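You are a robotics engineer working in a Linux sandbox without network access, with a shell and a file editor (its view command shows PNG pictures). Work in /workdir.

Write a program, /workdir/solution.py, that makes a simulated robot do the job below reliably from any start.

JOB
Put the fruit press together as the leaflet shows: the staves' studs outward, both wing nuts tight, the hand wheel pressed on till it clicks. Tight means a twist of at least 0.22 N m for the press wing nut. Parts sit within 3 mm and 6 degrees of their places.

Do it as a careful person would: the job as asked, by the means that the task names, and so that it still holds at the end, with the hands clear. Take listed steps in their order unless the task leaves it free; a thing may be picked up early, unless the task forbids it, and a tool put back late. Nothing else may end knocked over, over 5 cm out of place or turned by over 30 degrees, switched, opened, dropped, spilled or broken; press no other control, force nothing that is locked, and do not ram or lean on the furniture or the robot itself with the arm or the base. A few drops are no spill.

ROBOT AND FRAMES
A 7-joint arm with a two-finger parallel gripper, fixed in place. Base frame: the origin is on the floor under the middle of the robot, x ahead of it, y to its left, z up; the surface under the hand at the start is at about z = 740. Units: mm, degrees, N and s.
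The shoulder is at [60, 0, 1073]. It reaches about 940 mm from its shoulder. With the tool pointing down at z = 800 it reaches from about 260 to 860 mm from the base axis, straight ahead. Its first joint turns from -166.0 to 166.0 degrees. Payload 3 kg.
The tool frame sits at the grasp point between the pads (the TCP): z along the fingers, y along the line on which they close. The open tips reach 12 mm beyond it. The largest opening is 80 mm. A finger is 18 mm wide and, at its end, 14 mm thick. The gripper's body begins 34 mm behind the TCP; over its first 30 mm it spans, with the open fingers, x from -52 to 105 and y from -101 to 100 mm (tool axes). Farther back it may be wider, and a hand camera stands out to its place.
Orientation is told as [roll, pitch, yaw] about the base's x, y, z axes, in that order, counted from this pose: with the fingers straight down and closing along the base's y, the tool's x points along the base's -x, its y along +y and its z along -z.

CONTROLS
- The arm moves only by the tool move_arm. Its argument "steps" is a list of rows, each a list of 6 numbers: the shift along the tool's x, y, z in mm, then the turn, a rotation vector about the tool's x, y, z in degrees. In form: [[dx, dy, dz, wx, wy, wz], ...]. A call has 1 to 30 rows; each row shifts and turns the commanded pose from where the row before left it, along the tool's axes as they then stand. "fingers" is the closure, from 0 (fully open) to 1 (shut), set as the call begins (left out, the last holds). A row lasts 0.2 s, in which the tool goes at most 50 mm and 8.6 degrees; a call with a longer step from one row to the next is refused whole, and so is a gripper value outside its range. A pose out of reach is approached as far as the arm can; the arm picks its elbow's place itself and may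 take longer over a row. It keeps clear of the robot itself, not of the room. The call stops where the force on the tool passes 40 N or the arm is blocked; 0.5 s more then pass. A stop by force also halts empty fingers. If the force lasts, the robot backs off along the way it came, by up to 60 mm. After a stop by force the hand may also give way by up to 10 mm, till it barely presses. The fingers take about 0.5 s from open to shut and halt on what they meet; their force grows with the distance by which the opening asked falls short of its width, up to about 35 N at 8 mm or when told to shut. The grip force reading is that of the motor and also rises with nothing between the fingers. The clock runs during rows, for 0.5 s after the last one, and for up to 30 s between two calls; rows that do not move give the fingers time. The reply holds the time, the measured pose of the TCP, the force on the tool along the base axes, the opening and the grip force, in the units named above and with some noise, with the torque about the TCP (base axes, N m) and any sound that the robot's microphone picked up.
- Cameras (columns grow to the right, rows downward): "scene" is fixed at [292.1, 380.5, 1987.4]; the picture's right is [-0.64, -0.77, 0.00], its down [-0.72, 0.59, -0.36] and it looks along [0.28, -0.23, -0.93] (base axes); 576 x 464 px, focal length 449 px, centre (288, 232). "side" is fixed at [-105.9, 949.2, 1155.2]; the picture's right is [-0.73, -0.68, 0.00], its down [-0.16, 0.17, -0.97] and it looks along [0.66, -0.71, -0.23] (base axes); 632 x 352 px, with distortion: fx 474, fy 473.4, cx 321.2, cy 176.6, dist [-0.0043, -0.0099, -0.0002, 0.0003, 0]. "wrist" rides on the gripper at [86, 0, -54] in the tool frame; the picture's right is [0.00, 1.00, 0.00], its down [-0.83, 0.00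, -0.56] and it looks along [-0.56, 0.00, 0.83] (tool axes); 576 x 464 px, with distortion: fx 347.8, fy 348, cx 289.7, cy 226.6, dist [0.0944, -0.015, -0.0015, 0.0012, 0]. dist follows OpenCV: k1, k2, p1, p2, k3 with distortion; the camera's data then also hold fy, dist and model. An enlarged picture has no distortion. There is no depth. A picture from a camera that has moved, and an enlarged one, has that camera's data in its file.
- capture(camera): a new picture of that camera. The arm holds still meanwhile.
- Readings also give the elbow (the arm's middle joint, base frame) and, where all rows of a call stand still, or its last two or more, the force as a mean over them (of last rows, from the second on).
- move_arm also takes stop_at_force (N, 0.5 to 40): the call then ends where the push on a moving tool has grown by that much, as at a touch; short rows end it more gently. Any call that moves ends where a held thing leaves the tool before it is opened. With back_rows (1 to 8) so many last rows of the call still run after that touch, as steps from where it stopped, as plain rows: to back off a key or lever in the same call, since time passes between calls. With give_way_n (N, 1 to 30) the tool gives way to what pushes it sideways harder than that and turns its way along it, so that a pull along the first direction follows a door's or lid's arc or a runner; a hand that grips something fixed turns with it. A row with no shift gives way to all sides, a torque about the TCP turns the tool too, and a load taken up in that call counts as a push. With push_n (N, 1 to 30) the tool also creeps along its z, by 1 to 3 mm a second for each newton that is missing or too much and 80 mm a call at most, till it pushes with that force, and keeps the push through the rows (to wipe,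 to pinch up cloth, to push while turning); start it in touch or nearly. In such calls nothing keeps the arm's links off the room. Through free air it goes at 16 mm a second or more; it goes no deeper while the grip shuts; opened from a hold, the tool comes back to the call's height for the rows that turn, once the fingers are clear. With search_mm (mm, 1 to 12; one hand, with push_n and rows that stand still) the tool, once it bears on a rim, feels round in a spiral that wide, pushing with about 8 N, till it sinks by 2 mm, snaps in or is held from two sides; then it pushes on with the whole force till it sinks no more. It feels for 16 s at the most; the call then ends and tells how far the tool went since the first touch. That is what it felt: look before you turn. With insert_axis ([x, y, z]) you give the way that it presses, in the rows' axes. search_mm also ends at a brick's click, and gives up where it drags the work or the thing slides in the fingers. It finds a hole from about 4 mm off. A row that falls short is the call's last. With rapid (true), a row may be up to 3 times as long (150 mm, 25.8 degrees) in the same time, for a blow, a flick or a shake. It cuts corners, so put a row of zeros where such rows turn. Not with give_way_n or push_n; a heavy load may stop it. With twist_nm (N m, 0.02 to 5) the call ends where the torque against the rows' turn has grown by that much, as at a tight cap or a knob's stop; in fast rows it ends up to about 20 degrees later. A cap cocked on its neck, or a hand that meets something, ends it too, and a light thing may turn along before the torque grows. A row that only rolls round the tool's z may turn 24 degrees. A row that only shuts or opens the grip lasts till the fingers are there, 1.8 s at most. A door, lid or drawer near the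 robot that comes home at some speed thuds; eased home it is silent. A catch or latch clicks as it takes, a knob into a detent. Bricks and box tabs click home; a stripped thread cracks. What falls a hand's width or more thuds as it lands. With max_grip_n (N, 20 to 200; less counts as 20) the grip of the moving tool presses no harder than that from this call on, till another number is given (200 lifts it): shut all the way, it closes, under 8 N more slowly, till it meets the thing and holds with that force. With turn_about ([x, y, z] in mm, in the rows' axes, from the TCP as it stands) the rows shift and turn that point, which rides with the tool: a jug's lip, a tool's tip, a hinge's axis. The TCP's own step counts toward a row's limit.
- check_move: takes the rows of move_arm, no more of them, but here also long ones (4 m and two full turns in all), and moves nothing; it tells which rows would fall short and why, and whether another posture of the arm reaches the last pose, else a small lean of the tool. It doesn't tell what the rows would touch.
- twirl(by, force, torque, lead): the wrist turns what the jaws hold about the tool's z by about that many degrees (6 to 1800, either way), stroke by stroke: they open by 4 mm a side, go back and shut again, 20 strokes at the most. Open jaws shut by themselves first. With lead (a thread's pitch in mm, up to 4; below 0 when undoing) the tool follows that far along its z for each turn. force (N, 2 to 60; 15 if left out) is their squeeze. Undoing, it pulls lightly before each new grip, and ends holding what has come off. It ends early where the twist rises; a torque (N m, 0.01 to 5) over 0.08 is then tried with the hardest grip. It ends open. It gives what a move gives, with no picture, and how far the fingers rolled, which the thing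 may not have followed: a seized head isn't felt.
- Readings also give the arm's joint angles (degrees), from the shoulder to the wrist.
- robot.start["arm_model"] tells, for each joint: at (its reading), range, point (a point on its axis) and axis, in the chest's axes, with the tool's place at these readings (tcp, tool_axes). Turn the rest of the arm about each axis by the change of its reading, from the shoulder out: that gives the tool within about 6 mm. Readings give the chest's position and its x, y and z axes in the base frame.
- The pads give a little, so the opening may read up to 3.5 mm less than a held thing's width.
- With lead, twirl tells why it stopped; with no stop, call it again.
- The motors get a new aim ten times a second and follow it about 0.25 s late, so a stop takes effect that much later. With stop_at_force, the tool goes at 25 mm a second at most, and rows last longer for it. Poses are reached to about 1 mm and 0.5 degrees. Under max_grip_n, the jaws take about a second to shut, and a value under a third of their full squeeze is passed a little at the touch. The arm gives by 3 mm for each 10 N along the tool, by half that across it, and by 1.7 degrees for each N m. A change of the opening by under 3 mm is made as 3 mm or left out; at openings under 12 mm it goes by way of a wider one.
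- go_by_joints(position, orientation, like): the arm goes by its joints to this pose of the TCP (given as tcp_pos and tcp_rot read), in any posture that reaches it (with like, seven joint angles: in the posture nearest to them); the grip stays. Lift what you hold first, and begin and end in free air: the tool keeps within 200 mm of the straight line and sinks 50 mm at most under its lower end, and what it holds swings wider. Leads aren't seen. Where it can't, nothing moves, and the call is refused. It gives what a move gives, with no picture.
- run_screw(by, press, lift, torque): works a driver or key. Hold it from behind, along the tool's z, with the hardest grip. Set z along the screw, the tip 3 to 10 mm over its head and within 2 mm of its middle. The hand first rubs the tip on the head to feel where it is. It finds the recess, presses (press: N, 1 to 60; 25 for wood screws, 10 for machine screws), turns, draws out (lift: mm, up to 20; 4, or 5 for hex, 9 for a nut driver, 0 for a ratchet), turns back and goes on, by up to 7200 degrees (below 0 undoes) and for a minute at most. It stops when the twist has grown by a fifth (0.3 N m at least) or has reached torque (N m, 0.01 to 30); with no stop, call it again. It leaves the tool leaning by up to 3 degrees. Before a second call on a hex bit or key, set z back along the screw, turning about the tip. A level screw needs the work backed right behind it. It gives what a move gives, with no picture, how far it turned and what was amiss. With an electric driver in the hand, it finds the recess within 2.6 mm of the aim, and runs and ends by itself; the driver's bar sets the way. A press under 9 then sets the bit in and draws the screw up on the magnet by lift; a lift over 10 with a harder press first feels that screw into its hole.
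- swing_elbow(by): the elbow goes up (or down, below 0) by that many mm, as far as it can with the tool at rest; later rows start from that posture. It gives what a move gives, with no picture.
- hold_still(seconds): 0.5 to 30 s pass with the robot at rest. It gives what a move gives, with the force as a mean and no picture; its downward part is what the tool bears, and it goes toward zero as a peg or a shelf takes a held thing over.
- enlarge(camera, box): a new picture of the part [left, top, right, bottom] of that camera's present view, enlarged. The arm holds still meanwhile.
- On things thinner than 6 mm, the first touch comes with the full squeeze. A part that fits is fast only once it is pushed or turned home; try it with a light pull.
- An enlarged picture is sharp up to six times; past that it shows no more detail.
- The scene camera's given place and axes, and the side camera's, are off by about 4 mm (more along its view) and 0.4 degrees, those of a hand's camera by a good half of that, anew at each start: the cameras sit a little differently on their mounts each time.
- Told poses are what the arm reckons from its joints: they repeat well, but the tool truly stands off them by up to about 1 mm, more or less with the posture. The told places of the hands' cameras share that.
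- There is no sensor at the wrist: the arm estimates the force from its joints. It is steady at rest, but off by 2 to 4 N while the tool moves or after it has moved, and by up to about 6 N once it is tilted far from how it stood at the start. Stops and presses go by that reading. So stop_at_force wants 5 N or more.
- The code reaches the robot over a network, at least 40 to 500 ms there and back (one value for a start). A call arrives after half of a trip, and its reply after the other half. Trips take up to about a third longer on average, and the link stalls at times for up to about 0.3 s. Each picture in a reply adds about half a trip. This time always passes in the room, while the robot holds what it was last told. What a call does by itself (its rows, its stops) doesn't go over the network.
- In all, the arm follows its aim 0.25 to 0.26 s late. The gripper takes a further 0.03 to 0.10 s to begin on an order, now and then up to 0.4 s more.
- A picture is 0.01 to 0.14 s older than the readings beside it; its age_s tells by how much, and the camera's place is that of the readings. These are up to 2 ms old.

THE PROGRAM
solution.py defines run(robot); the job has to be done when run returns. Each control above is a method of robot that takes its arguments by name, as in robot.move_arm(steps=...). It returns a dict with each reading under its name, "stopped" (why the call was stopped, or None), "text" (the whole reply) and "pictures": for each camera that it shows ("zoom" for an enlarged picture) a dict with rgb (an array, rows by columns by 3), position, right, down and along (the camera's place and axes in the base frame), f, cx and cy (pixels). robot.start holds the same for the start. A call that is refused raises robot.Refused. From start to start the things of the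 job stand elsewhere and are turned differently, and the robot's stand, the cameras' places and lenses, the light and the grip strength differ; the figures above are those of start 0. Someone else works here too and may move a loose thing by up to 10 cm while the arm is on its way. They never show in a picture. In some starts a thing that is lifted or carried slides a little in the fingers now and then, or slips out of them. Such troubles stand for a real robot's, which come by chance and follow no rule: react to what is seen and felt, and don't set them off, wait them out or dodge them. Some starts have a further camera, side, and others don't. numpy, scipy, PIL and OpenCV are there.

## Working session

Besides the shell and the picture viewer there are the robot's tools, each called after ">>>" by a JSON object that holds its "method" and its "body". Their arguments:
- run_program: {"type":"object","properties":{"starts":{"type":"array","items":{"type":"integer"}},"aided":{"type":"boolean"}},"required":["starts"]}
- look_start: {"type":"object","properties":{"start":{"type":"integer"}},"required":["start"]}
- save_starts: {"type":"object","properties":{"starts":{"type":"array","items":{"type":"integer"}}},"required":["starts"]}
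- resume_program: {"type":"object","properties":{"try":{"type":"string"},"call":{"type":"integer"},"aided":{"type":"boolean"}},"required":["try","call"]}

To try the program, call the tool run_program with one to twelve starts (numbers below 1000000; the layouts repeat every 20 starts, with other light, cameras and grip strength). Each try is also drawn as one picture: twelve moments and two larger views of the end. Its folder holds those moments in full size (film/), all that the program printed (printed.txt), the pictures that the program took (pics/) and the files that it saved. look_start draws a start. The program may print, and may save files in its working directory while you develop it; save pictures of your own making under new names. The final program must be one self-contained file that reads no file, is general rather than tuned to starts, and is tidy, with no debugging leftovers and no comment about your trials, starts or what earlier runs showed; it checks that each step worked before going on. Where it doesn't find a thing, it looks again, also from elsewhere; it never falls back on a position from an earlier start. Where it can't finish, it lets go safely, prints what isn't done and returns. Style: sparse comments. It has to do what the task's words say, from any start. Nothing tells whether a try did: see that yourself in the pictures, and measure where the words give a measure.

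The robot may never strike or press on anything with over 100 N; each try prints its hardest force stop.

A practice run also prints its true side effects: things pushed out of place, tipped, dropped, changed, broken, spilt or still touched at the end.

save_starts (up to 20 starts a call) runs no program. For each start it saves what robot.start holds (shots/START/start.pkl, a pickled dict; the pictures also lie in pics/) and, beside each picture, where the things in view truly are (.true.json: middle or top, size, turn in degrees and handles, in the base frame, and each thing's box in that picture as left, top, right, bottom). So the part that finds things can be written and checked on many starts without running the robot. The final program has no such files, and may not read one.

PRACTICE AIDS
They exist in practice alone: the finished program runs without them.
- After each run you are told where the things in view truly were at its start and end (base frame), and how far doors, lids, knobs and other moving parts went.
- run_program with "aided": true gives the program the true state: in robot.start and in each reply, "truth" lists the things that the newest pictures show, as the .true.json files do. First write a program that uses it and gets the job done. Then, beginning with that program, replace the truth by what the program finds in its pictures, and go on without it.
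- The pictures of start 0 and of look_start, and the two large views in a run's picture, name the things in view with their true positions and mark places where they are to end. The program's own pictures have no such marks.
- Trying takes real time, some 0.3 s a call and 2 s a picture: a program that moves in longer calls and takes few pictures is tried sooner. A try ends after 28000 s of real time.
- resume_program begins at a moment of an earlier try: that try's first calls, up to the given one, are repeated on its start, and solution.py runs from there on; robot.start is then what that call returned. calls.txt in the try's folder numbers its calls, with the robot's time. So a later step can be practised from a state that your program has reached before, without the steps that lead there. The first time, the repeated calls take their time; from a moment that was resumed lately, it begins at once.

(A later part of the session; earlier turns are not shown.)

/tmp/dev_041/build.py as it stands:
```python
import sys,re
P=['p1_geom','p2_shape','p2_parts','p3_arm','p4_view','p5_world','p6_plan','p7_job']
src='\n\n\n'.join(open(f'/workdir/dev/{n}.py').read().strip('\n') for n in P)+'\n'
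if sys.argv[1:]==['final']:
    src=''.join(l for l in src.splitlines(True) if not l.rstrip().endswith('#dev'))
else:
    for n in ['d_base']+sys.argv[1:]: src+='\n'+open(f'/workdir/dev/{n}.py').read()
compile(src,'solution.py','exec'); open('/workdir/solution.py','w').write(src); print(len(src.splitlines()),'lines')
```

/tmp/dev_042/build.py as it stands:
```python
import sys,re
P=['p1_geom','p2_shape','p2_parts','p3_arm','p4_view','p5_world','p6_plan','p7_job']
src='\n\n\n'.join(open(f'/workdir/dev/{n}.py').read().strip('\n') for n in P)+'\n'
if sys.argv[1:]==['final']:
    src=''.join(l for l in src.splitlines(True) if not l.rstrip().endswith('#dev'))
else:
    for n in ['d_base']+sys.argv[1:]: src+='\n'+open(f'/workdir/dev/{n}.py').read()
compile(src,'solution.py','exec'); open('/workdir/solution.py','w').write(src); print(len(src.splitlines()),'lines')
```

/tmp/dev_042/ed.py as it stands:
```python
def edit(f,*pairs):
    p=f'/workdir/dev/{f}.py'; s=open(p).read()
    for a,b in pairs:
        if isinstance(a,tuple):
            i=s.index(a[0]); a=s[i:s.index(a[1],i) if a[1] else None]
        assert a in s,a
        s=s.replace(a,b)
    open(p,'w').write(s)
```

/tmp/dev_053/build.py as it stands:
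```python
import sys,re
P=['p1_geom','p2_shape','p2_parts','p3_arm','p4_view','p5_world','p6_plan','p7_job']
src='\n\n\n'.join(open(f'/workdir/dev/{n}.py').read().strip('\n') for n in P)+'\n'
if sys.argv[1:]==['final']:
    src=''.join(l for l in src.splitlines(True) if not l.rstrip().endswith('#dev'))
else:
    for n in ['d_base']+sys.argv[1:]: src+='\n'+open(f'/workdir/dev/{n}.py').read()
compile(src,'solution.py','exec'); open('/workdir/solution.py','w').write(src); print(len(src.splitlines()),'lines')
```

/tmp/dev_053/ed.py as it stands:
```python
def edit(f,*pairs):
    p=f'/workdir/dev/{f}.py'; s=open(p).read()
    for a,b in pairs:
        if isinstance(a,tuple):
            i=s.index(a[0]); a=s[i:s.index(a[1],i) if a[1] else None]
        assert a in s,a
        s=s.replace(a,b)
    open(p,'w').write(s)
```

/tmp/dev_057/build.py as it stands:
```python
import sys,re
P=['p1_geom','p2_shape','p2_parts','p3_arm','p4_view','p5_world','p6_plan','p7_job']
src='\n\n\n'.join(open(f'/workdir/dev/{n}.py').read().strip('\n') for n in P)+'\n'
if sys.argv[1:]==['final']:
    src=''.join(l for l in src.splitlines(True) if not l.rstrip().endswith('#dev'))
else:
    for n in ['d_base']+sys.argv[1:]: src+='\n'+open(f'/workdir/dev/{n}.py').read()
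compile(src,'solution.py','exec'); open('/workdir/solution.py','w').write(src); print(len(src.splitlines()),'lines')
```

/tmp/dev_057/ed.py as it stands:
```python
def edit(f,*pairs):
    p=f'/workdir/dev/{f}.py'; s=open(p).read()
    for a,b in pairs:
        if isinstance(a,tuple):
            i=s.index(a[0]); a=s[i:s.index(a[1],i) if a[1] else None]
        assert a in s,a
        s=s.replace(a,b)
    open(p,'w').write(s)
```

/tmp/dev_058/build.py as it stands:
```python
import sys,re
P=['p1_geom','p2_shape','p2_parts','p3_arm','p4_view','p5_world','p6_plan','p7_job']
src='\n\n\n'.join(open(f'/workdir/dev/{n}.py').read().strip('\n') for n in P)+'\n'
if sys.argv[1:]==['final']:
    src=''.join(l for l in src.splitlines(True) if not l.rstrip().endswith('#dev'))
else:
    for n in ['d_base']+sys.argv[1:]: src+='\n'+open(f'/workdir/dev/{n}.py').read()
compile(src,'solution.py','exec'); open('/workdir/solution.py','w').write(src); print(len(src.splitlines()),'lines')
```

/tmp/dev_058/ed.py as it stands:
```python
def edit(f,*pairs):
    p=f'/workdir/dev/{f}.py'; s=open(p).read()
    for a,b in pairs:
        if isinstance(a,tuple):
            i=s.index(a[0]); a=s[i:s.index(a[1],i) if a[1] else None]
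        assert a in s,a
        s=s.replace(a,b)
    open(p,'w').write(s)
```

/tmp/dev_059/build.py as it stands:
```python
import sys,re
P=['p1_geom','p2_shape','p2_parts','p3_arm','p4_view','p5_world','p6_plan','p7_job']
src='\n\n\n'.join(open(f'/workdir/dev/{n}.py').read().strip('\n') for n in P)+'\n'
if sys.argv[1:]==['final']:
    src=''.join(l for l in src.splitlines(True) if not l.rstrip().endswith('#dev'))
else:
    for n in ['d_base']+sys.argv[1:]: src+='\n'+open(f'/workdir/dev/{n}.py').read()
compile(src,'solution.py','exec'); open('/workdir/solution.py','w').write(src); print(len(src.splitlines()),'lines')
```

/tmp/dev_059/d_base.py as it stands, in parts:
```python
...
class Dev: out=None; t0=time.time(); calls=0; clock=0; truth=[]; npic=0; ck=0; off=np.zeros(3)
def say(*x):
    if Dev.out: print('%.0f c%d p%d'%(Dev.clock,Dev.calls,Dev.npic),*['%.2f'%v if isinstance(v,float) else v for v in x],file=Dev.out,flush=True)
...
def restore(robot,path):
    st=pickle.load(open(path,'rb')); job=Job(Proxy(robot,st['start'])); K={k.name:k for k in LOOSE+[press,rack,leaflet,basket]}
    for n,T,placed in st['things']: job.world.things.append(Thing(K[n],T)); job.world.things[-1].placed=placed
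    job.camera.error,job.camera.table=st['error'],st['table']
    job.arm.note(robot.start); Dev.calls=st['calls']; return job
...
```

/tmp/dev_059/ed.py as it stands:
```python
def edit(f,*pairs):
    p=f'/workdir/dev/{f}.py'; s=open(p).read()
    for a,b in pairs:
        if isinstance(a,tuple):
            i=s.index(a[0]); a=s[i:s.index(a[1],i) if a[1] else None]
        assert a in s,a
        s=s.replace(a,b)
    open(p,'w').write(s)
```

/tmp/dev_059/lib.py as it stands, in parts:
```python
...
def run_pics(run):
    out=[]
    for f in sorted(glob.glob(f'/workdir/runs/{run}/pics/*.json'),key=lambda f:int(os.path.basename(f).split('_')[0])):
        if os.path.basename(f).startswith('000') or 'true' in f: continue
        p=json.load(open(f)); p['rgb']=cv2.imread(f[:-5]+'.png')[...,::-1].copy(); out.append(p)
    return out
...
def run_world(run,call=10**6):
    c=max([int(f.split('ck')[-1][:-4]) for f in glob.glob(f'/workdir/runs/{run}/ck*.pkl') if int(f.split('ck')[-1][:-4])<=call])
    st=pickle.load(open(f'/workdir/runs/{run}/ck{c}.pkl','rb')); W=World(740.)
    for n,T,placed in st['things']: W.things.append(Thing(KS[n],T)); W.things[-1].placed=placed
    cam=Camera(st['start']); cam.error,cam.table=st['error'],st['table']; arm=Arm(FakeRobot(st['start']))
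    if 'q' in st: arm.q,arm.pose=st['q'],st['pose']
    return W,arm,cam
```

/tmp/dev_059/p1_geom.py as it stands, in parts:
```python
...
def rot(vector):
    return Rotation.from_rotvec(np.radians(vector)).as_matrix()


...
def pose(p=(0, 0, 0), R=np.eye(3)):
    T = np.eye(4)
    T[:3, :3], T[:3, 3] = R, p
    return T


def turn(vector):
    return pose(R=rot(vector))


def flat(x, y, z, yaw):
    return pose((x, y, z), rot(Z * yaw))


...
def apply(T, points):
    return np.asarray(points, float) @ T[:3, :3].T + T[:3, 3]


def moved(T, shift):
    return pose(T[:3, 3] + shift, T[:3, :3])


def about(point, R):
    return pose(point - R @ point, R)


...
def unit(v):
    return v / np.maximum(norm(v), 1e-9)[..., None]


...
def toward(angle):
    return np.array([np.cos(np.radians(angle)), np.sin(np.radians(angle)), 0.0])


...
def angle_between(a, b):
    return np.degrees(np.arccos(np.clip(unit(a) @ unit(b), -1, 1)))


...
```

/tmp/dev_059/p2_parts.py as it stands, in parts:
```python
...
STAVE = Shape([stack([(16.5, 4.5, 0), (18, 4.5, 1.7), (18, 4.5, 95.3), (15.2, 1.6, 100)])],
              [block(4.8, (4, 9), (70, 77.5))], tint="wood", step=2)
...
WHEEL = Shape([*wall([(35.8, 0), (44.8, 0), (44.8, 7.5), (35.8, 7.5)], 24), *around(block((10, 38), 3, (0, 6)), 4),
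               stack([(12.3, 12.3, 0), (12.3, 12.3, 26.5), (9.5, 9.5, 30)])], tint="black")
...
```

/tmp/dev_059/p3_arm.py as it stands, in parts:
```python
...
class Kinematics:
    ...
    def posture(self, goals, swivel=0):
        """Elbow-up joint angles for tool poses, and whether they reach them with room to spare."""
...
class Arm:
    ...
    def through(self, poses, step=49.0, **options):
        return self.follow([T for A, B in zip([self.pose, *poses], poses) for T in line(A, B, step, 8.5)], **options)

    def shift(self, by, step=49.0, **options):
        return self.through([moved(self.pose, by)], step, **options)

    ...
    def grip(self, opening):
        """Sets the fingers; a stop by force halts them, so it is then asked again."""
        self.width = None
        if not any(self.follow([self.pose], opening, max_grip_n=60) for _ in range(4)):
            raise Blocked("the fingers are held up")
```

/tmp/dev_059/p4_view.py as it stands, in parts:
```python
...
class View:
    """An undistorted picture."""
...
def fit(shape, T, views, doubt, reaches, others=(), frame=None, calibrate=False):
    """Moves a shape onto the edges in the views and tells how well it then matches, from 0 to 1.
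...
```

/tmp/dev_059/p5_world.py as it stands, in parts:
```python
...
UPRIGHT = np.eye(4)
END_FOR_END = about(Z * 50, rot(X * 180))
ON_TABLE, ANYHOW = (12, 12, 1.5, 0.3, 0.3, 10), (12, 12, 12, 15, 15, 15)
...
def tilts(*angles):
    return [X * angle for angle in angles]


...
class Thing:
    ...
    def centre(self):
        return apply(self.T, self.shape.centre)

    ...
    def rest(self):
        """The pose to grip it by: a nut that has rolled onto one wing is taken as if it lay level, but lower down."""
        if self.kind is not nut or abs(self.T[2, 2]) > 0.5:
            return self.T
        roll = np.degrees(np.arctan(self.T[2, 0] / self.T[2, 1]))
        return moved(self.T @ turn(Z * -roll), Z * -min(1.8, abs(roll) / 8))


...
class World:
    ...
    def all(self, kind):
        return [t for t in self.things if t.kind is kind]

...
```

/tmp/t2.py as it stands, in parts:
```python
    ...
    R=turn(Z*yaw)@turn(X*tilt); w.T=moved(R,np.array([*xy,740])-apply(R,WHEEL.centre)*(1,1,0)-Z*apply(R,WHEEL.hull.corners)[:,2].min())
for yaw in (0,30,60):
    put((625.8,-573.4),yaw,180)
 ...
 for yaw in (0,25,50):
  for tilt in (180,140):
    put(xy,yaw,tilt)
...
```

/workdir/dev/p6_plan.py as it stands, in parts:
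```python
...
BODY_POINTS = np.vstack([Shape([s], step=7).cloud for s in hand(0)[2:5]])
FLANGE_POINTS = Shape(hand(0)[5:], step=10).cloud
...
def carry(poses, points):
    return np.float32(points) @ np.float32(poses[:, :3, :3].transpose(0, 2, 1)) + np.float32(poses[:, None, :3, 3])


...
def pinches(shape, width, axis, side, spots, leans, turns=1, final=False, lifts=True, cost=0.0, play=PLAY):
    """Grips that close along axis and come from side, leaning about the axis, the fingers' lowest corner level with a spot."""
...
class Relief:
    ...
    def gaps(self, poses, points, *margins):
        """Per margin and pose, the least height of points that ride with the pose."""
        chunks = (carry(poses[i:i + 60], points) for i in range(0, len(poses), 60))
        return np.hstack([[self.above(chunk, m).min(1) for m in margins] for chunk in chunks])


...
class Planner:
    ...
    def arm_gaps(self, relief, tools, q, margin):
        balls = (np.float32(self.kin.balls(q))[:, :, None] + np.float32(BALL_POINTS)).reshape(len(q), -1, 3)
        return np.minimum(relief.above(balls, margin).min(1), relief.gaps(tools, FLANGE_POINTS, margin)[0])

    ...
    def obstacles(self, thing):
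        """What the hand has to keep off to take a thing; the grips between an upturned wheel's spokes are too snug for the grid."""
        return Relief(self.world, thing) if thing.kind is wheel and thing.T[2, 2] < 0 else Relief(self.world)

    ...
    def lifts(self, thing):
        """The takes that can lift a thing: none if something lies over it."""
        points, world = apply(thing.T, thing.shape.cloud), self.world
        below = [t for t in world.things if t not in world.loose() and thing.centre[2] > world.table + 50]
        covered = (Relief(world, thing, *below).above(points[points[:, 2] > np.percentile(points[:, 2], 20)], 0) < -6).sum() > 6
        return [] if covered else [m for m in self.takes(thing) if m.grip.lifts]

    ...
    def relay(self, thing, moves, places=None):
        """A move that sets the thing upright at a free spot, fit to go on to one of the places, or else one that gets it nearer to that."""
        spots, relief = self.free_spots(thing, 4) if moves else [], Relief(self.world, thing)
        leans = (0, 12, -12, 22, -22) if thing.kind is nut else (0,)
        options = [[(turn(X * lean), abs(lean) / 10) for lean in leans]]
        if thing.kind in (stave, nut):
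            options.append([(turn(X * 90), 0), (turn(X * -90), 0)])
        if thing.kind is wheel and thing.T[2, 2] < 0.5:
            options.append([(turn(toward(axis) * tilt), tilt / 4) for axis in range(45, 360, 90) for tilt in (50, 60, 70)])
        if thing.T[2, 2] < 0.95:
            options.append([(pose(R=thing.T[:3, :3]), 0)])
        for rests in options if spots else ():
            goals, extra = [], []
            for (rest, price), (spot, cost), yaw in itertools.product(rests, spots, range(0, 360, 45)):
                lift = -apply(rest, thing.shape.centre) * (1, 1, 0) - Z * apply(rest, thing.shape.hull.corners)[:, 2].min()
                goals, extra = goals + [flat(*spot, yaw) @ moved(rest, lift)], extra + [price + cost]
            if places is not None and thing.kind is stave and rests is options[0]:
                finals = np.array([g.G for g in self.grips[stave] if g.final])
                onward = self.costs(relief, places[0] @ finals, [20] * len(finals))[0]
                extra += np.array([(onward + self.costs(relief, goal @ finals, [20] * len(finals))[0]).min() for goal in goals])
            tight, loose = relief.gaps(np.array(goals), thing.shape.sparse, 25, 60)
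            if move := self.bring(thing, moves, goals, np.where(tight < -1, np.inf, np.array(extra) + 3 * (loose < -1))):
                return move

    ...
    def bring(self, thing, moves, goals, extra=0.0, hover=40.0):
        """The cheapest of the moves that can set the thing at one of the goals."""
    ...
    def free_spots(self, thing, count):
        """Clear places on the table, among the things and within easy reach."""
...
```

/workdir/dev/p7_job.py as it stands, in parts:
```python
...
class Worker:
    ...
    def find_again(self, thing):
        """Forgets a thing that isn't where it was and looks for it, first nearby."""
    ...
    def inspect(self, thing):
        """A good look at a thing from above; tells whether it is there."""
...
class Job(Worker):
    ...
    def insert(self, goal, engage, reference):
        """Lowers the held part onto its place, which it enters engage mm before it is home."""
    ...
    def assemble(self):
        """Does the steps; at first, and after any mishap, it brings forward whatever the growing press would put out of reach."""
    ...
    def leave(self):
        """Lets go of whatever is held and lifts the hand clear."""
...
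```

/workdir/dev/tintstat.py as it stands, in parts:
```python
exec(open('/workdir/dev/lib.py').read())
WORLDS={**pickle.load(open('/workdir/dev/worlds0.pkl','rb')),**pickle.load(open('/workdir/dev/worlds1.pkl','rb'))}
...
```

```bash
cd /workdir; cat > /tmp/t3.py <<'EOF'
exec(open('/workdir/dev/lib.py').read())
W,arm,cam=run_world('059_start53')
P=Planner(W,arm)
w=W.all(wheel)[0]; base=W.all(press)[0].T
def put(xy,yaw,tilt):
    R=turn(Z*yaw)@turn(X*tilt); w.T=moved(R,np.array([*xy,740])-apply(R,WHEEL.centre)*(1,1,0)-Z*apply(R,WHEEL.hull.corners)[:,2].min())
G=[g for g in P.grips[wheel] if g.width==10.2][::4]
def low(T,pts): return apply(T,pts)[:,2].min()
for g in G:
    lean=round(angle_between(g.G[:3,2],Z))
    if lean<35: continue
    R=turn(X*180); T=moved(R,Z*30)@g.G
    row=[]
    for tilt in (55,60,65,70,74):
        best=None
        for ax in range(45,360,90):
            R=turn(toward(ax)*tilt); U=moved(R,-Z*apply(R,WHEEL.hull.corners)[:,2].min())@g.G
            if best is None or U[2,2]<best[2,2]: best=U
        row.append('%d:%d/%d/%d'%(tilt,angle_between(best[:3,2],-Z),low(best,BODY_POINTS),low(best,FLANGE_POINTS)))
    print(lean,'pick body %d'%low(T,BODY_POINTS),*row)
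put((625.8,-573.4),30,180)
rel=P.obstacles(w); G=[g for g in P.grips[wheel] if g.width==10.2]; tools=np.array([w.T@g.G for g in G])
b=rel.gaps(tools,BODY_POINTS,4.5)[0]
for sw in (0,-55,55):
  q,ok=P.kin.posture(tools,sw); a=P.arm_gaps(rel,tools,q,8)
  for i in np.flatnonzero((b>2.5)&ok): print(sw,tools[i][:3,2],tools[i][:3,3],'%.0f'%a[i],'%.0f'%rel.gaps(tools[i:i+1],FLANGE_POINTS,8)[0,0],q[i][3])
EOF
python3 /tmp/t3.py
```

```text
60 pick body -33 55:65/7/46 60:60/15/60 65:55/23/75 70:50/31/88 74:46/37/99
60 pick body 11 55:65/-39/0 60:60/-29/13 65:55/-19/28 70:50/-8/42 74:46/0/53
55 pick body -25 55:70/1/33 60:65/9/48 65:60/17/62 70:54/24/76 74:50/30/87
55 pick body 17 55:70/-47/-12 60:65/-38/1 65:60/-28/15 70:54/-17/29 74:50/-9/40
50 pick body -16 55:74/-4/20 60:70/3/35 65:65/11/49 70:59/18/63 74:55/24/74
50 pick body 23 55:74/-54/-24 60:70/-45/-10 65:65/-36/2 70:59/-26/16 74:55/-18/27
45 pick body -6 55:80/-9/7 60:75/-2/22 65:70/5/36 70:64/12/51 74:61/18/62
45 pick body 29 55:80/-61/-36 60:75/-53/-22 65:70/-44/-9 70:64/-35/4 74:61/-27/14
40 pick body 2 55:85/-14/-4 60:80/-7/9 65:75/0/23 70:70/6/38 74:66/12/49
40 pick body 35 55:85/-67/-46 60:80/-59/-34 65:75/-51/-21 70:70/-42/-7 74:66/-35/2
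35 pick body 12 55:90/-18/-16 60:85/-12/-2 65:80/-5/11 70:75/0/25 74:71/6/36
35 pick body 41 55:90/-74/-56 60:85/-65/-44 65:80/-57/-32 70:75/-50/-19 74:71/-43/-9
35 pick body 41 55:90/-74/-56 60:85/-65/-44 65:80/-57/-32 70:75/-50/-19 74:71/-43/-9
35 pick body 12 55:90/-18/-16 60:85/-12/-2 65:80/-5/11 70:75/0/25 74:71/6/36
40 pick body 35 55:85/-67/-46 60:80/-59/-34 65:75/-51/-21 70:70/-42/-7 74:66/-35/2
40 pick body 2 55:85/-14/-4 60:80/-7/9 65:75/0/23 70:70/6/38 74:66/12/49
45 pick body 29 55:80/-61/-36 60:75/-53/-22 65:70/-44/-9 70:65/-35/4 74:61/-27/14
45 pick body -6 55:80/-9/7 60:75/-2/22 65:70/5/36 70:65/12/51 74:61/18/62
50 pick body 23 55:75/-54/-24 60:70/-45/-10 65:65/-36/2 70:59/-26/16 74:55/-18/27
50 pick body -16 55:75/-4/20 60:70/3/35 65:65/11/49 70:59/18/63 74:55/24/74
55 pick body 17 55:70/-47/-12 60:65/-38/1 65:60/-28/15 70:54/-17/29 74:51/-9/40
55 pick body -25 55:70/1/33 60:65/9/48 65:60/17/62 70:54/24/76 74:51/30/87
60 pick body 11 55:65/-39/0 60:60/-29/13 65:55/-19/28 70:50/-8/42 74:46/0/53
60 pick body -33 55:65/7/46 60:60/15/60 65:55/23/75 70:50/31/88 74:46/37/99
0 [ 0.07  0.25 -0.97] [ 588.25 -560.16  775.42] -4 97 35.07192906227742
0 [ 0.04  0.17 -0.98] [ 588.42 -559.52  774.88] -8 112 48.282434979271734
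0 [ 0.02  0.08 -1.  ] [ 588.58 -558.92  774.24] -35 127 55.752438641974386
0 [ 0.33 -0.09 -0.94] [ 617.84 -612.37  775.85] -59 92 55.252108157350264
-55 [ 0.04  0.17 -0.98] [ 588.42 -559.52  774.88] -4 112 44.738959190536974
-55 [ 0.02  0.08 -1.  ] [ 588.58 -558.92  774.24] -10 127 52.325554162868684
-55 [ 0.33 -0.09 -0.94] [ 617.84 -612.37  775.85] -41 92 50.9908853892539
55 [ 0.07  0.25 -0.97] [ 588.25 -560.16  775.42] 0 97 32.42820462722048
55 [ 0.04  0.17 -0.98] [ 588.42 -559.52  774.88] -18 112 45.902944337947886
55 [ 0.02  0.08 -1.  ] [ 588.58 -558.92  774.24] -38 127 52.92170444621863
55 [ 0.33 -0.09 -0.94] [ 617.84 -612.37  775.85] -64 96 52.4995492624755
55 [ 0.33 -0.09 -0.94] [ 617.84 -612.37  775.85] -64 92 52.53273361023741
```

```bash
cd /workdir; cat > /tmp/e3.py <<'EOF'
import sys; sys.path.insert(0,'/workdir/dev')
from ed import edit
edit('p6_plan',
("[39.7 * between + Z * 8.5], range(-60, 61, 5)","[39.7 * between + Z * 7], range(-60, 61, 10)"),
("for tilt in (50, 60, 70)])","for tilt in (60, 69)])"))
EOF
python3 /tmp/e3.py; sed -i 's/for tilt in (180,140)/for tilt in (180,147.5)/; s/^for yaw in (0,30,60):/for yaw in ():/' /tmp/t2.py; python3 /tmp/t2.py | cut -c1-170
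```

```text
[157.74 -63.16   0.  ] [ 210.67 -298.34    0.04]
(300, -450) 0 180 0 66 0.3s (31.6, 40, array([ 0.45,  0.45, -0.77]), array([ 176.3 , -501.81,  782.16]), 69, 71)
(300, -450) 0 147.5 0 109 0.3s (25.8, 60, array([ 0.61,  0.25, -0.75]), array([ 175.58, -482.72,  779.11]), 60, 60)
(300, -450) 25 180 0 69 0.5s (3.1, 0, array([ 0., -0., -1.]), array([ 272.43, -456.44,  769.99]), 180, 0)
(300, -450) 25 180 1 71 0.4s (3.0, 0, array([ 0., -0., -1.]), array([ 272.43, -456.44,  769.99]), 180, 0)
(300, -450) 25 180 2 71 0.4s (3.0, 0, array([ 0., -0., -1.]), array([ 272.43, -456.44,  769.99]), 180, 0)
(300, -450) 25 147.5 0 106 0.3s (25.6, 60, array([ 0.45,  0.48, -0.75]), array([ 175.58, -482.72,  779.11]), 60, 60)
(300, -450) 50 180 0 71 0.4s (3.1, 0, array([ 0., -0., -1.]), array([ 272.43, -456.44,  769.99]), 180, 0)
(300, -450) 50 180 1 73 0.4s (3.1, 0, array([ 0., -0., -1.]), array([ 272.43, -456.44,  769.99]), 180, 0)
(300, -450) 50 180 2 73 0.4s (3.1, 0, array([ 0., -0., -1.]), array([ 272.43, -456.44,  769.99]), 180, 0)
(300, -450) 50 147.5 0 102 0.3s (26.2, 60, array([ 0.2 ,  0.63, -0.75]), array([ 175.58, -482.72,  779.11]), 60, 60)
(350, -620) 0 180 0 64 0.3s (31.7, 40, array([ 0.45,  0.45, -0.77]), array([ 229.32, -464.27,  782.17]), 69, 71)
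(350, -620) 0 147.5 0 92 0.3s (25.5, 60, array([ 0.61,  0.25, -0.75]), array([ 228.6 , -464.99,  779.11]), 60, 60)
(350, -620) 25 180 0 57 0.3s (31.8, 40, array([ 0.22,  0.6 , -0.77]), array([ 229.32, -464.27,  782.17]), 69, 71)
(350, -620) 25 147.5 0 99 0.4s (25.4, 60, array([ 0.45,  0.48, -0.75]), array([ 228.6 , -464.99,  779.11]), 60, 60)
(350, -620) 50 180 0 56 0.3s (31.6, 40, array([ 0.64,  0.06, -0.77]), array([ 229.32, -484.08,  782.17]), 69, 71)
(350, -620) 50 147.5 0 89 0.3s (28.2, 50, array([ 0.26,  0.49, -0.83]), array([ 145.05, -491.94,  782.16]), 69, 61)
(500, -150) 0 180 0 71 0.4s (4.4, 0, array([ 0., -0., -1.]), array([ 272.43, -456.44,  769.99]), 180, 0)
(500, -150) 0 180 1 72 0.4s (3.1, 0, array([-0., -0., -1.]), array([ 272.43, -456.44,  769.99]), 180, 0)
(500, -150) 0 180 2 72 0.4s (3.1, 0, array([-0., -0., -1.]), array([ 272.43, -456.44,  769.99]), 180, 0)
(500, -150) 0 147.5 0 107 0.3s (25.3, 60, array([-0.61,  0.25, -0.75]), array([ 281.61, -447.26,  779.12]), 60, 60)
(500, -150) 25 180 0 64 0.4s (4.4, 0, array([ 0., -0., -1.]), array([ 272.43, -456.44,  769.99]), 180, 0)
(500, -150) 25 180 1 71 0.4s (3.0, 0, array([ 0., -0., -1.]), array([ 272.43, -456.44,  769.99]), 180, 0)
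(500, -150) 25 180 2 71 0.4s (3.0, 0, array([ 0., -0., -1.]), array([ 272.43, -456.44,  769.99]), 180, 0)
(500, -150) 25 147.5 0 105 0.3s (25.5, 60, array([-0.66, -0.03, -0.75]), array([ 281.61, -447.26,  779.12]), 60, 60)
(500, -150) 50 180 0 75 0.4s (4.4, 0, array([ 0., -0., -1.]), array([ 272.43, -456.44,  769.99]), 180, 0)
(500, -150) 50 180 1 73 0.4s (3.1, 0, array([ 0., -0., -1.]), array([ 272.43, -456.44,  769.99]), 180, 0)
(500, -150) 50 180 2 73 0.4s (3.1, 0, array([ 0., -0., -1.]), array([ 272.43, -456.44,  769.99]), 180, 0)
(500, -150) 50 147.5 0 109 0.3s (25.7, 60, array([-0.58, -0.31, -0.75]), array([ 281.61, -447.26,  779.12]), 60, 60)
```

```bash
cd /workdir; cat > /tmp/e4.py <<'EOF'
import sys; sys.path.insert(0,'/workdir/dev')
from ed import edit
edit('p6_plan',
("options.append([(turn(toward(axis) * tilt), tilt / 4) for axis in range(45, 360, 90) for tilt in (60, 69)])",
 "options += [[(pose(Z * drop) @ turn(toward(axis) * tilt), 0) for axis in range(45, 360, 90)] for tilt, drop in ((60, 0), (69, 0), (69, 16))]"),
("                lift = -apply(rest, thing.shape.centre) * (1, 1, 0) - Z * apply(rest, thing.shape.hull.corners)[:, 2].min()\n",
 "                lift = -apply(rest, thing.shape.centre) * (1, 1, 0) - Z * (thing.shape.hull.corners @ rest[2, :3]).min()\n"))
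EOF
python3 /tmp/e4.py; cat > /tmp/t4.py <<'EOF'
exec(open('/workdir/dev/lib.py').read())
for run in ('059_start53','059_start30'):
  W,arm,cam=run_world(run,900 if run.endswith('30') else 10**6)
  P=Planner(W,arm)
  w=W.all(wheel)[0]; w.placed=False; base=W.all(press)[0].T
  def put(xy,yaw,tilt):
    R=turn(Z*yaw)@turn(X*tilt); w.T=moved(R,np.array([*xy,740])-apply(R,WHEEL.centre)*(1,1,0)-Z*apply(R,WHEEL.hull.corners)[:,2].min())
  for xy in ((-250,-300),(-170,-60),(-200,120),(0,-250),(80,-300),(-60,-450)):
    out=[]
    for yaw in (0,15,30,45,60,75):
        put(apply(base,(*xy,0))[:2],yaw,180); s=''
        for k in range(3):
            L=P.lifts(w); m=P.relay(w,L)
            if not m: s+='x'; break
            w.T=m.goal
            if m.goal[2,2]>0: s+='%d/%d+%d'%(round(angle_between(m.grip.G[:3,2],Z)),round(angle_between(m.goal[:3,2],Z)),apply(m.goal,WHEEL.hull.corners)[:,2].min()-739.5); break
            s+='r'
        out.append(s)
    print(xy,out)
EOF
python3 /tmp/t4.py
```

```text
(-250, -300) ['40/69+0', '40/69+0', '40/69+0', '40/69+0', '40/69+0', '40/69+0']
(-170, -60) ['40/69+0', '40/69+0', '40/69+0', '40/69+0', '40/69+0', '40/69+0']
(-200, 120) ['40/69+0', '40/69+0', '40/69+0', '40/69+0', '40/69+0', '40/69+0']
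(0, -250) ['40/69+0', '40/69+0', '40/69+0', '40/69+0', '40/69+0', '40/69+0']
(80, -300) ['40/69+0', '40/69+0', '40/69+0', '40/69+0', '40/69+0', '40/69+0']
(-60, -450) ['40/69+0', '40/69+0', '40/69+0', '40/69+0', '40/69+0', '40/69+0']
(-250, -300) ['40/69+0', '40/69+0', '40/69+0', '40/69+0', '40/69+0', '40/69+0']
(-170, -60) ['40/69+0', '40/69+0', '40/69+0', '40/69+0', '40/69+0', '40/69+0']
(-200, 120) ['60/69+16', '40/69+0', '40/69+0', '40/69+0', '40/69+0', '40/69+0']
(0, -250) ['40/69+0', '40/69+0', '40/69+0', '40/69+0', '40/69+0', '40/69+0']
(80, -300) ['40/69+0', '40/69+0', '40/69+0', '40/69+0', '40/69+0', '40/69+0']
(-60, -450) ['40/69+0', '40/69+0', '40/69+0', '40/69+0', '40/69+0', '40/69+0']
```

```bash
cd /workdir; cat > dev/d_f.py <<'EOF'
def main(robot):
    job=Dev.job=restore(robot,'/workdir/runs/059_start53/ck940.pkl'); job.upset=False
    w,arm,P=job.world,job.arm,job.planner
    t=w.all(wheel)[0]; job.inspect(t)
    goals=[]
    for (spot,c),yaw,s in itertools.product(P.free_spots(t,4),range(0,360,45),(1,-1)):
        R=turn(X*s*111); goals.append(flat(*spot,yaw)@moved(R,-apply(R,WHEEL.centre)*(1,1,0)+Z*(22-apply(R,WHEEL.hull.corners)[:,2].min())))
    m=P.bring(t,[m for m in P.lifts(t) if m.grip.final],goals)
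    job.carry(t,m,5); job.held=None; arm.grip(60); arm.shift(arm.pose[:3,2]*-90,10); arm.shift(Z*80)
    t.T=m.goal; job.find_again(t); say('SETUP DONE')
    job.assemble(); job.leave()
EOF
python3 dev/build.py d_f
```

```text
2035 lines
```

>>> {"method": "resume_program", "body": {"try": "059_start53", "call": 940, "aided": true}}

```text
start 53: the program ran to its end; ended at 1441 s after 4 calls; force stops 1, the hardest at 40 N; side effects: none; picture: runs/060_start53/film.png
truly, at the start (base frame, mm): stave ring middle [258.0, -378.0, 751.0], turned 48.0 degrees; basket stave middle [684.0, -77.0, 750.0], turned 153.0 degrees; basket stave middle [626.0, -107.0, 751.0], turned 11.0 degrees; basket stave middle [449.0, -198.0, 746.0], turned -162.0 degrees; basket stave middle [800.0, -244.0, 753.0], turned -66.0 degrees; basket stave middle [641.0, -290.0, 754.0], turned 52.0 degrees; basket stave middle [934.0, -110.0, 746.0], turned -24.0 degrees; basket stave middle [748.0, -516.0, 746.0], turned -165.0 degrees; basket stave middle [642.0, -563.0, 746.0], turned -12.0 degrees; basket hoop middle [480.0, -638.0, 749.0], turned -149.0 degrees; press yoke middle [845.0, -322.0, 789.0], turned -135.0 degrees; post sleeve middle [813.0, -198.0, 810.0], turned -135.0 degrees; post sleeve middle [742.0, -269.0, 810.0], turned -135.0 degrees; press wing nut middle [113.0, -518.0, 749.0], turned -41.0 degrees; press wing nut middle [160.0, -751.0, 749.0], turned -8.0 degrees; hand wheel middle [249.0, -639.0, 755.0], turned -123.0 degrees
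truly, at the end (base frame, mm): stave ring middle [558.0, -418.0, 791.0], turned 90.0 degrees; basket stave middle [503.0, -441.0, 834.0], turned -68.0 degrees; basket stave middle [581.0, -363.0, 834.0], turned 157.0 degrees; basket stave middle [535.0, -473.0, 834.0], turned -23.0 degrees; basket stave middle [614.0, -441.0, 834.0], turned 67.0 degrees; basket stave middle [503.0, -395.0, 834.0], turned -113.0 degrees; basket stave middle [536.0, -362.0, 834.0], turned -158.0 degrees; basket stave middle [613.0, -395.0, 834.0], turned 112.0 degrees; basket stave middle [581.0, -473.0, 834.0], turned 23.0 degrees; basket hoop middle [559.0, -417.0, 871.0], turned -135.0 degrees; press yoke middle [557.0, -417.0, 939.0], turned -135.0 degrees; post sleeve middle [638.0, -339.0, 855.0], turned -118.0 degrees; post sleeve middle [479.0, -496.0, 855.0], turned 173.0 degrees; press wing nut middle [638.0, -338.0, 945.0], turned -43.0 degrees; press wing nut middle [479.0, -496.0, 945.0], turned 111.0 degrees; hand wheel middle [249.0, -639.0, 755.0], turned -123.0 degrees
EXC .centre, "cost %.1f" % move.cost, "w", move.grip.width, "G", move.grip.G[:3, 3], move.grip.G[:3, 2], "z", move.tool[:3, 2], "->", move.goal[:3, 3], move.goal[:3, 2]) #dev
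                                                             ^^^^^^^^^
AttributeError: 'NoneType' object has no attribute 'cost'
```

```bash
cd /workdir; cat > /tmp/t5.py <<'EOF'
exec(open('/workdir/dev/lib.py').read())
W,arm,cam=run_world('059_start53')
P=Planner(W,arm); t=W.all(wheel)[0]
L=[m for m in P.lifts(t) if m.grip.final]; print(len(L),sorted({round(angle_between(m.grip.G[:3,2],-Z)) for m in L}))
for tilt in (100,105,111):
  for h in (22,35,50):
    goals=[]
    for (spot,c),yaw,ax in itertools.product(P.free_spots(t,2),range(0,360,45),range(0,360,90)):
        R=turn(toward(ax)*tilt); goals.append(flat(*spot,yaw)@moved(R,-apply(R,WHEEL.centre)*(1,1,0)+Z*(h-apply(R,WHEEL.hull.corners)[:,2].min())))
    m=P.bring(t,L,goals); print(tilt,h,m and (m.cost,(m.goal@m.grip.G)[:3,2]))
EOF
python3 /tmp/t5.py
```

```text
54 [0, 10, 20, 30, 40]
100 22 (np.float64(5.923480021886398), array([-0.94, -0.  , -0.34]))
100 35 (np.float64(5.492544393684657), array([ 0.61,  0.61, -0.5 ]))
100 50 (np.float64(5.4919937619612655), array([ 0.61,  0.61, -0.5 ]))
105 22 None
105 35 None
105 50 (np.float64(6.460648215556411), array([ 0.91, -0.  , -0.42]))
111 22 None
111 35 None
111 50 None
```

```bash
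cd /workdir; cat > dev/d_f.py <<'EOF'
def main(robot):
    job=Dev.job=restore(robot,'/workdir/runs/059_start53/ck940.pkl'); job.upset=False
    w,arm,P=job.world,job.arm,job.planner
    t=w.all(wheel)[0]; job.inspect(t)
    goals=[]
    for (spot,c),yaw,ax in itertools.product(P.free_spots(t,2),range(0,360,45),range(0,360,90)):
        R=turn(toward(ax)*100); goals.append(flat(*spot,yaw)@moved(R,-apply(R,WHEEL.centre)*(1,1,0)+Z*(35-apply(R,WHEEL.hull.corners)[:,2].min())))
    m=P.bring(t,[m for m in P.lifts(t) if m.grip.final],goals)
    job.carry(t,m,5); job.held=None
    ax=unit(np.cross(-Z,arm.pose[:3,2]))
    arm.through([about(arm.pose[:3,3],rot(ax*22))@arm.pose],10)
    arm.grip(80); arm.shift(arm.pose[:3,2]*-90,10); arm.shift(Z*80)
    t.T=m.goal; job.find_again(t); say('SETUP DONE')
    job.assemble(); job.leave()
EOF
python3 dev/build.py d_f
```

```text
2038 lines
```

>>> {"method": "resume_program", "body": {"try": "059_start53", "call": 940, "aided": true}}

```text
start 53: the program ran to its end; ended at 3643 s after 766 calls; force stops 0; side effects: press wheel on the floor; picture: runs/061_start53/film.png
truly, at the start (base frame, mm): stave ring middle [258.0, -378.0, 751.0], turned 48.0 degrees; basket stave middle [684.0, -77.0, 750.0], turned 153.0 degrees; basket stave middle [626.0, -107.0, 751.0], turned 11.0 degrees; basket stave middle [449.0, -198.0, 746.0], turned -162.0 degrees; basket stave middle [800.0, -244.0, 753.0], turned -66.0 degrees; basket stave middle [641.0, -290.0, 754.0], turned 52.0 degrees; basket stave middle [934.0, -110.0, 746.0], turned -24.0 degrees; basket stave middle [748.0, -516.0, 746.0], turned -165.0 degrees; basket stave middle [642.0, -563.0, 746.0], turned -12.0 degrees; basket hoop middle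 [480.0, -638.0, 749.0], turned -149.0 degrees; press yoke middle [845.0, -322.0, 789.0], turned -135.0 degrees; post sleeve middle [813.0, -198.0, 810.0], turned -135.0 degrees; post sleeve middle [742.0, -269.0, 810.0], turned -135.0 degrees; press wing nut middle [113.0, -518.0, 749.0], turned -41.0 degrees; press wing nut middle [160.0, -751.0, 749.0], turned -8.0 degrees; hand wheel middle [249.0, -639.0, 755.0], turned -123.0 degrees
truly, at the end (base frame, mm): stave ring middle [558.0, -418.0, 791.0], turned 90.0 degrees; basket stave middle [503.0, -441.0, 834.0], turned -68.0 degrees; basket stave middle [581.0, -363.0, 834.0], turned 157.0 degrees; basket stave middle [535.0, -473.0, 834.0], turned -23.0 degrees; basket stave middle [614.0, -441.0, 834.0], turned 67.0 degrees; basket stave middle [503.0, -395.0, 834.0], turned -113.0 degrees; basket stave middle [536.0, -362.0, 834.0], turned -158.0 degrees; basket stave middle [613.0, -395.0, 834.0], turned 112.0 degrees; basket stave middle [581.0, -473.0, 834.0], turned 23.0 degrees; basket hoop middle [559.0, -417.0, 871.0], turned -135.0 degrees; press yoke middle [557.0, -417.0, 939.0], turned -135.0 degrees; post sleeve middle [638.0, -339.0, 855.0], turned -118.0 degrees; post sleeve middle [479.0, -496.0, 855.0], turned 173.0 degrees; press wing nut middle [638.0, -338.0, 945.0], turned -43.0 degrees; press wing nut middle [479.0, -496.0, 945.0], turned 111.0 degrees; hand wheel middle [-961.0, -357.0, 18.0], turned -137.0 degrees
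Trying again: no hand wheel could be taken.
Trying again: no hand wheel could be taken.
Trying again: no hand wheel could be taken.
Trying again: no hand wheel could be taken.
EXC    try: main(robot)
         ~~~~^^^^^^^
  File "solution.py", line 2038, in main
    job.assemble(); job.leave()
    ~~~~~~~~~~~~^^
  File "solution.py", line 1947, in assemble
    raise Trouble(f"the {name} doesn't get into its place")
<run_path>.Trouble: the hand wheel doesn't get into its place
```

```bash
cd /workdir; d=$(ls -d runs/* | tail -1); echo $d; cut -c1-200 $d/log.txt | head -90
```

```text
runs/061_start53
1441 c944 p1 refit hand wheel 0.61 [-1.   0.3 -0.3] 0.07
1441 c944 p1 MOVE hand wheel [ 248.4 -638.9  755.1] cost 4.9 w 24.60 G [ 0.5 -0.  24. ] [-0.6  0.  -0.8] z [-0.3 -0.5 -0.8] -> [ 141.5 -481.5  820.8] [-0.7 -0.7 -0.2]
1444 c947 p2 refit hand wheel 0.64 [ 0.2 -0.1 -0.2] 0.04
1444 c947 p2    truth hand wheel err [-0.5 -0.   0.1] tilt 0.1/0 yaw 0.6
1448 c949 p2 down [-0.4 -0.1  0.2] [ 1.1 -1.1  2.5] False
1448 c950 p2 gripped 24.50 24.60 38.80 [ 1.  -0.9  2.3]
1458 c957 p2    TEXT move_arm heard: thud
1461 c958 p2    TEXT move_arm heard: thud
1462 c959 p2 LOST hand wheel [ 131.  -491.9  818.2]
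1471 c965 p5 rack 3 0.00 0.17 [-126.7 -141.    -0.3] 20.98
1471 c965 p5 FOUND hand wheel 0.53 True [  37.8 -308.5  929.3] [-0.9 -0.4  0. ]
1471 c965 p5    truth hand wheel err [998.8  48.5 911.3] tilt 89.6/147 yaw -109.3
1471 c965 p5 SETUP DONE
1471 c965 p5 STEP hand wheel
1494 c967 p6 refit hand wheel 0.03 [0.2 0.4 0. ] 1.17
1494 c967 p6 LOST hand wheel [  37.8 -308.5  929.3]
1497 c971 p8 rack 2 0.00 0.02 [-134.9   39.9   -0.3] 4.14
1499 c973 p9 rack 3 0.00 0.01 [-131.6   25.5   -0.3] 0.33
1761 c1059 p51 FOUND hand wheel 0.66 True [ 859.  -203.3  978.9] [ 0.7 -0.7  0.2]
1761 c1059 p51    truth hand wheel err [1820.   153.7  960.9] tilt 77.4/147 yaw 2.2
1761 c1059 p51 STEP hand wheel
1790 c1061 p52 refit hand wheel 0.02 [ 1.5 -0.8  0.3] 0.42
1790 c1061 p52 LOST hand wheel [ 859.  -203.3  978.9]
1971 c1124 p83 FOUND hand wheel 0.53 True [ 688.7 -403.2  795.8] [ 0.6 -0.6  0.6]
1971 c1124 p83    truth hand wheel err [1649.7  -46.2  777.8] tilt 56.2/147 yaw -1.9
2002 c1127 p84 rack 1 0.19 0.22 [-0.5  0.4 -0. ] 0.05
2002 c1127 p84 refit hand wheel 0.06 [ 0.3 -1.  -0.1] 2.47
2002 c1127 p84 LOST hand wheel [ 688.7 -403.2  795.8]
2064 c1156 p98 FOUND hand wheel 0.38 True [ 651.2 -612.1  853.5] [ 0.7  0.7 -0. ]
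2064 c1156 p98    truth hand wheel err [1612.2 -255.1  835.5] tilt 90.8/147 yaw 90.4
2064 c1156 p98 STEP hand wheel
2091 c1158 p99 refit hand wheel 0.38 [2.2 1.6 0.1] 2.75
2091 c1158 p99    truth hand wheel err [1614.5 -253.5  835.5] tilt 92.9/147 yaw 92.1
2091 c1158 p99 MOVE hand wheel [ 653.5 -610.5  853.5] cost 4.2 w 7.50 G [32.4 31.   3.8] [-0.3 -1.   0. ] z [ 0.1 -0.2 -1. ] -> [ 263.2 -465.6  779.1] [0.6 0.6 0.5]
2096 c1161 p100 refit hand wheel 0.49 [-0.1  0.8 -0.4] 0.13
2096 c1161 p100    truth hand wheel err [1614.7 -253.5  835.1] tilt 92.9/147 yaw 92.0
2099 c1163 p100 down [-0.7 -0.1  0.2] [ 0.7 -0.7  1. ] False
2100 c1164 p100 gripped 0.00 7.50 28.00 [ 0.7 -0.7  1. ]
2106 c1170 p102 rack 2 0.18 0.20 [ -57.7 -123.4   -0.3] 0.46
2109 c1172 p103 rack 3 0.18 0.16 [ -57.8 -123.4   -0.3] 0.41
2113 c1174 p104 refit hand wheel 0.24 [ 1.6  1.9 -0.1] 0.94
2113 c1174 p104 LOST hand wheel [ 653.7 -610.5  853.1]
2117 c1178 p106 rack 2 0.00 0.29 [ -55.3 -119.7   -0.3] 0.30
2119 c1180 p107 rack 3 0.00 0.21 [ -54.9 -118.9   -0.3] 0.38
2119 c1180 p107 FOUND hand wheel 0.41 True [ 594.1 -509.3  793.8] [-0.7  0.7  0.1]
2119 c1180 p107    truth hand wheel err [1555.1 -152.3  775.8] tilt 86.3/147 yaw -177.5
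2151 c1182 p108 refit hand wheel 0.05 [-0.6  0.8 -0.1] 1.23
2151 c1182 p108 LOST hand wheel [ 594.1 -509.3  793.8]
2220 c1211 p122 FOUND hand wheel 0.36 True [ 672.7 -634.5  819.8] [ 0.7  0.7 -0. ]
2220 c1211 p122    truth hand wheel err [1633.7 -277.5  801.8] tilt 91.0/147 yaw 90.7
2251 c1213 p123 refit hand wheel 0.04 [-0.8  1.8 -0.3] 1.92
2251 c1213 p123 LOST hand wheel [ 672.7 -634.5  819.8]
2256 c1217 p125 rack 2 0.20 0.03 [ -62.7 -124.7   -0.3] 0.30
2259 c1219 p126 rack 3 0.42 0.04 [ -56.2 -119.1   -0.3] 0.30
2259 c1219 p126 FOUND hand wheel 0.60 True [ 694.9 -514.4  979.2] [-0.7  0.7  0.3]
2259 c1219 p126    truth hand wheel err [1655.9 -157.4  961.2] tilt 71.6/147 yaw -178.1
2259 c1219 p126 STEP hand wheel
2289 c1221 p127 refit hand wheel 0.01 [-0.4 -0.2 -0.2] 0.21
2289 c1221 p127 LOST hand wheel [ 694.9 -514.4  979.2]
2295 c1225 p129 rack 2 0.44 0.45 [-0.5 -1.4 -0.3] 0.30
2298 c1227 p130 FOUND hand wheel 0.59 True [ 620.4 -517.6  789.4] [ 0.7 -0.7 -0.1]
2298 c1227 p130    truth hand wheel err [1581.4 -160.6  771.4] tilt 96.4/147 yaw 2.2
2326 c1229 p131 refit hand wheel 0.09 [ 2.6 -3.  -0.6] 1.72
2326 c1229 p131 LOST hand wheel [ 620.4 -517.6  789.4]
2332 c1235 p134 FOUND hand wheel 0.56 True [ 645.  -486.8  794.9] [ 0.7 -0.7 -0. ]
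2332 c1235 p134    truth hand wheel err [1606.  -129.8  776.9] tilt 92.3/147 yaw 2.2
2360 c1237 p135 refit hand wheel 0.09 [ 2.2 -1.4 -0.5] 2.55
2360 c1237 p135 LOST hand wheel [ 645.  -486.8  794.9]
2369 c1243 p138 FOUND hand wheel 0.48 True [ 628.7 -502.1  785.8] [ 0.7 -0.7 -0. ]
2369 c1243 p138    truth hand wheel err [1589.7 -145.1  767.8] tilt 91.6/147 yaw 2.1
2395 c1245 p139 refit hand wheel 0.07 [-0.4 -0.5 -0.3] 1.90
2395 c1245 p139 LOST hand wheel [ 628.7 -502.1  785.8]
2403 c1251 p142 FOUND hand wheel 0.53 True [ 629.8 -502.8  850. ] [ 0.7 -0.7 -0. ]
2403 c1251 p142    truth hand wheel err [1590.8 -145.8  832. ] tilt 91.4/147 yaw 2.1
2431 c1253 p143 refit hand wheel 0.53 [ 0.3 -0.2  0. ] 0.41
2431 c1253 p143 STEP hand wheel
2431 c1253 p143    truth hand wheel err [1590.9 -146.2  832. ] tilt 91.8/147 yaw 2.1
2431 c1253 p143 BLOCKED no hand wheel could be taken
2462 c1270 p151 stock hand wheel 0.05
2592 c1321 p176 FOUND hand wheel 0.47 True [ 669.3 -458.8  819.8] [ 0.7 -0.7  0.1]
2592 c1321 p176    truth hand wheel err [1630.3 -101.8  801.8] tilt 84.8/147 yaw 2.7
2620 c1323 p177 refit hand wheel 0.67 [-7.1  7.9 -1.7] 8.13
2620 c1323 p177 STEP hand wheel
2620 c1323 p177    truth hand wheel err [1623.4  -93.7  800.1] tilt 76.7/147 yaw 1.7
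2620 c1323 p177 BLOCKED no hand wheel could be taken
2650 c1340 p185 stock hand wheel 0.38
2654 c1342 p186 refit hand wheel 0.05 [ 3.  -0.8 -0.9] 3.00
2654 c1342 p186 LOST hand wheel [ 662.4 -450.7  818.1]
2720 c1371 p200 FOUND hand wheel 0.40 True [ 736.  -300.3  799.2] [-0.7  0.7  0.1]
2720 c1371 p200    truth hand wheel err [1697.    56.7  781.2] tilt 85.2/147 yaw -177.7
```

```bash
cd /workdir; cat > /tmp/e5.py <<'EOF'
import sys; sys.path.insert(0,'/workdir/dev')
from ed import edit
edit('p5_world',
("END_FOR_END = about(Z * 50, rot(X * 180))\n",""),
("[END_FOR_END] * (thing.kind is stave and not thing.known)","[about(Z * shape.centre[2], rot(X * 180))] * (thing.kind in (stave, wheel) and not thing.known)"),
("leans=tilts(0, 25, 50, 80, 140, 180)","leans=tilts(0, 25, 50, 147, 180)"))
edit('p6_plan',
("""
        + pinches(WHEEL, 7.5, Z, between, [30 * between + Z * 3.75], few, 4, cost=1),""",","))
EOF
python3 /tmp/e5.py; grep -n "END_FOR_END" dev/p*.py; cat > /tmp/t6.py <<'EOF'
exec(open('/workdir/dev/lib.py').read())
print(STAVE.centre,WHEEL.centre)
W,arm,cam=run_world('059_start53'); pics=run_pics('059_start53'); t=W.all(wheel)[0]
for i in (134,135): 
    v=View(cam,80,pics[i])
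    for doubt in (ON_TABLE,ANYHOW):
        d=np.array(doubt)*(0.4,0.4,0.25,0.4,0.4,0.4)
        print(i,[round(float(fit(WHEEL,t.T@R,[v],d,(9,6,4,2,1),[])[1]),2) for R in (UPRIGHT,about(Z*15,rot(X*180)))])
for i in (138,147,156):
    v=View(cam,24,pics[i]); best={}
    for doubt in (ON_TABLE,ANYHOW):
      d=np.array(doubt)*(0.4,0.4,0.25,0.4,0.4,0.4)
      print(i,[max(round(float(fit(WHEEL,flat(625.8,-573.4,740,yaw)@R,[v],d,(9,6,4,2,1),[])[1]),2) for yaw in range(0,90,10)) for R in (UPRIGHT,about(Z*15,rot(X*180)))])
P=Planner(W,arm); L=[m for m in P.lifts(t) if m.grip.final]
for tilt,h in ((100,1),(100,4),(96,1),(92,1)):
  for ax in range(0,360,90):
    goals=[]
    for (spot,c),yaw in itertools.product(P.free_spots(t,1),range(0,360,45)):
        R=turn(toward(ax)*tilt); goals.append(flat(*spot,yaw)@moved(R,-apply(R,WHEEL.centre)*(1,1,0)+Z*(h-apply(R,WHEEL.hull.corners)[:,2].min())))
    m=P.bring(t,L,goals); print(tilt,h,ax,m and (round(m.cost),(m.goal@m.grip.G)[:3,2]))
EOF
python3 /tmp/t6.py
```

```text
[ 0.    2.25 50.  ] [ 0.  0. 15.]
134 [0.63, 0.34]
134 [0.66, 0.4]
135 [0.53, 0.22]
135 [0.59, 0.26]
138 [0.25, 0.59]
138 [0.33, 0.67]
147 [0.28, 0.58]
147 [0.32, 0.66]
156 [0.26, 0.57]
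156 [0.34, 0.66]
100 1 0 (8, array([-0.  ,  0.94, -0.34]))
100 1 90 (6, array([-0.66, -0.66, -0.34]))
100 1 180 None
100 1 270 (9, array([ 0.  ,  0.94, -0.34]))
100 4 0 (8, array([ 0.  ,  0.94, -0.34]))
100 4 90 (6, array([-0.66, -0.66, -0.34]))
100 4 180 None
100 4 270 (9, array([ 0.  ,  0.94, -0.34]))
96 1 0 (12, array([-0.  ,  0.91, -0.41]))
96 1 90 (10, array([-0.65, -0.65, -0.41]))
96 1 180 None
96 1 270 (13, array([ 0.  ,  0.91, -0.41]))
92 1 0 (6, array([ 0.95, -0.  , -0.31]))
92 1 90 (6, array([-0.67, -0.67, -0.31]))
92 1 180 None
92 1 270 (8, array([ 0.67,  0.67, -0.31]))
```

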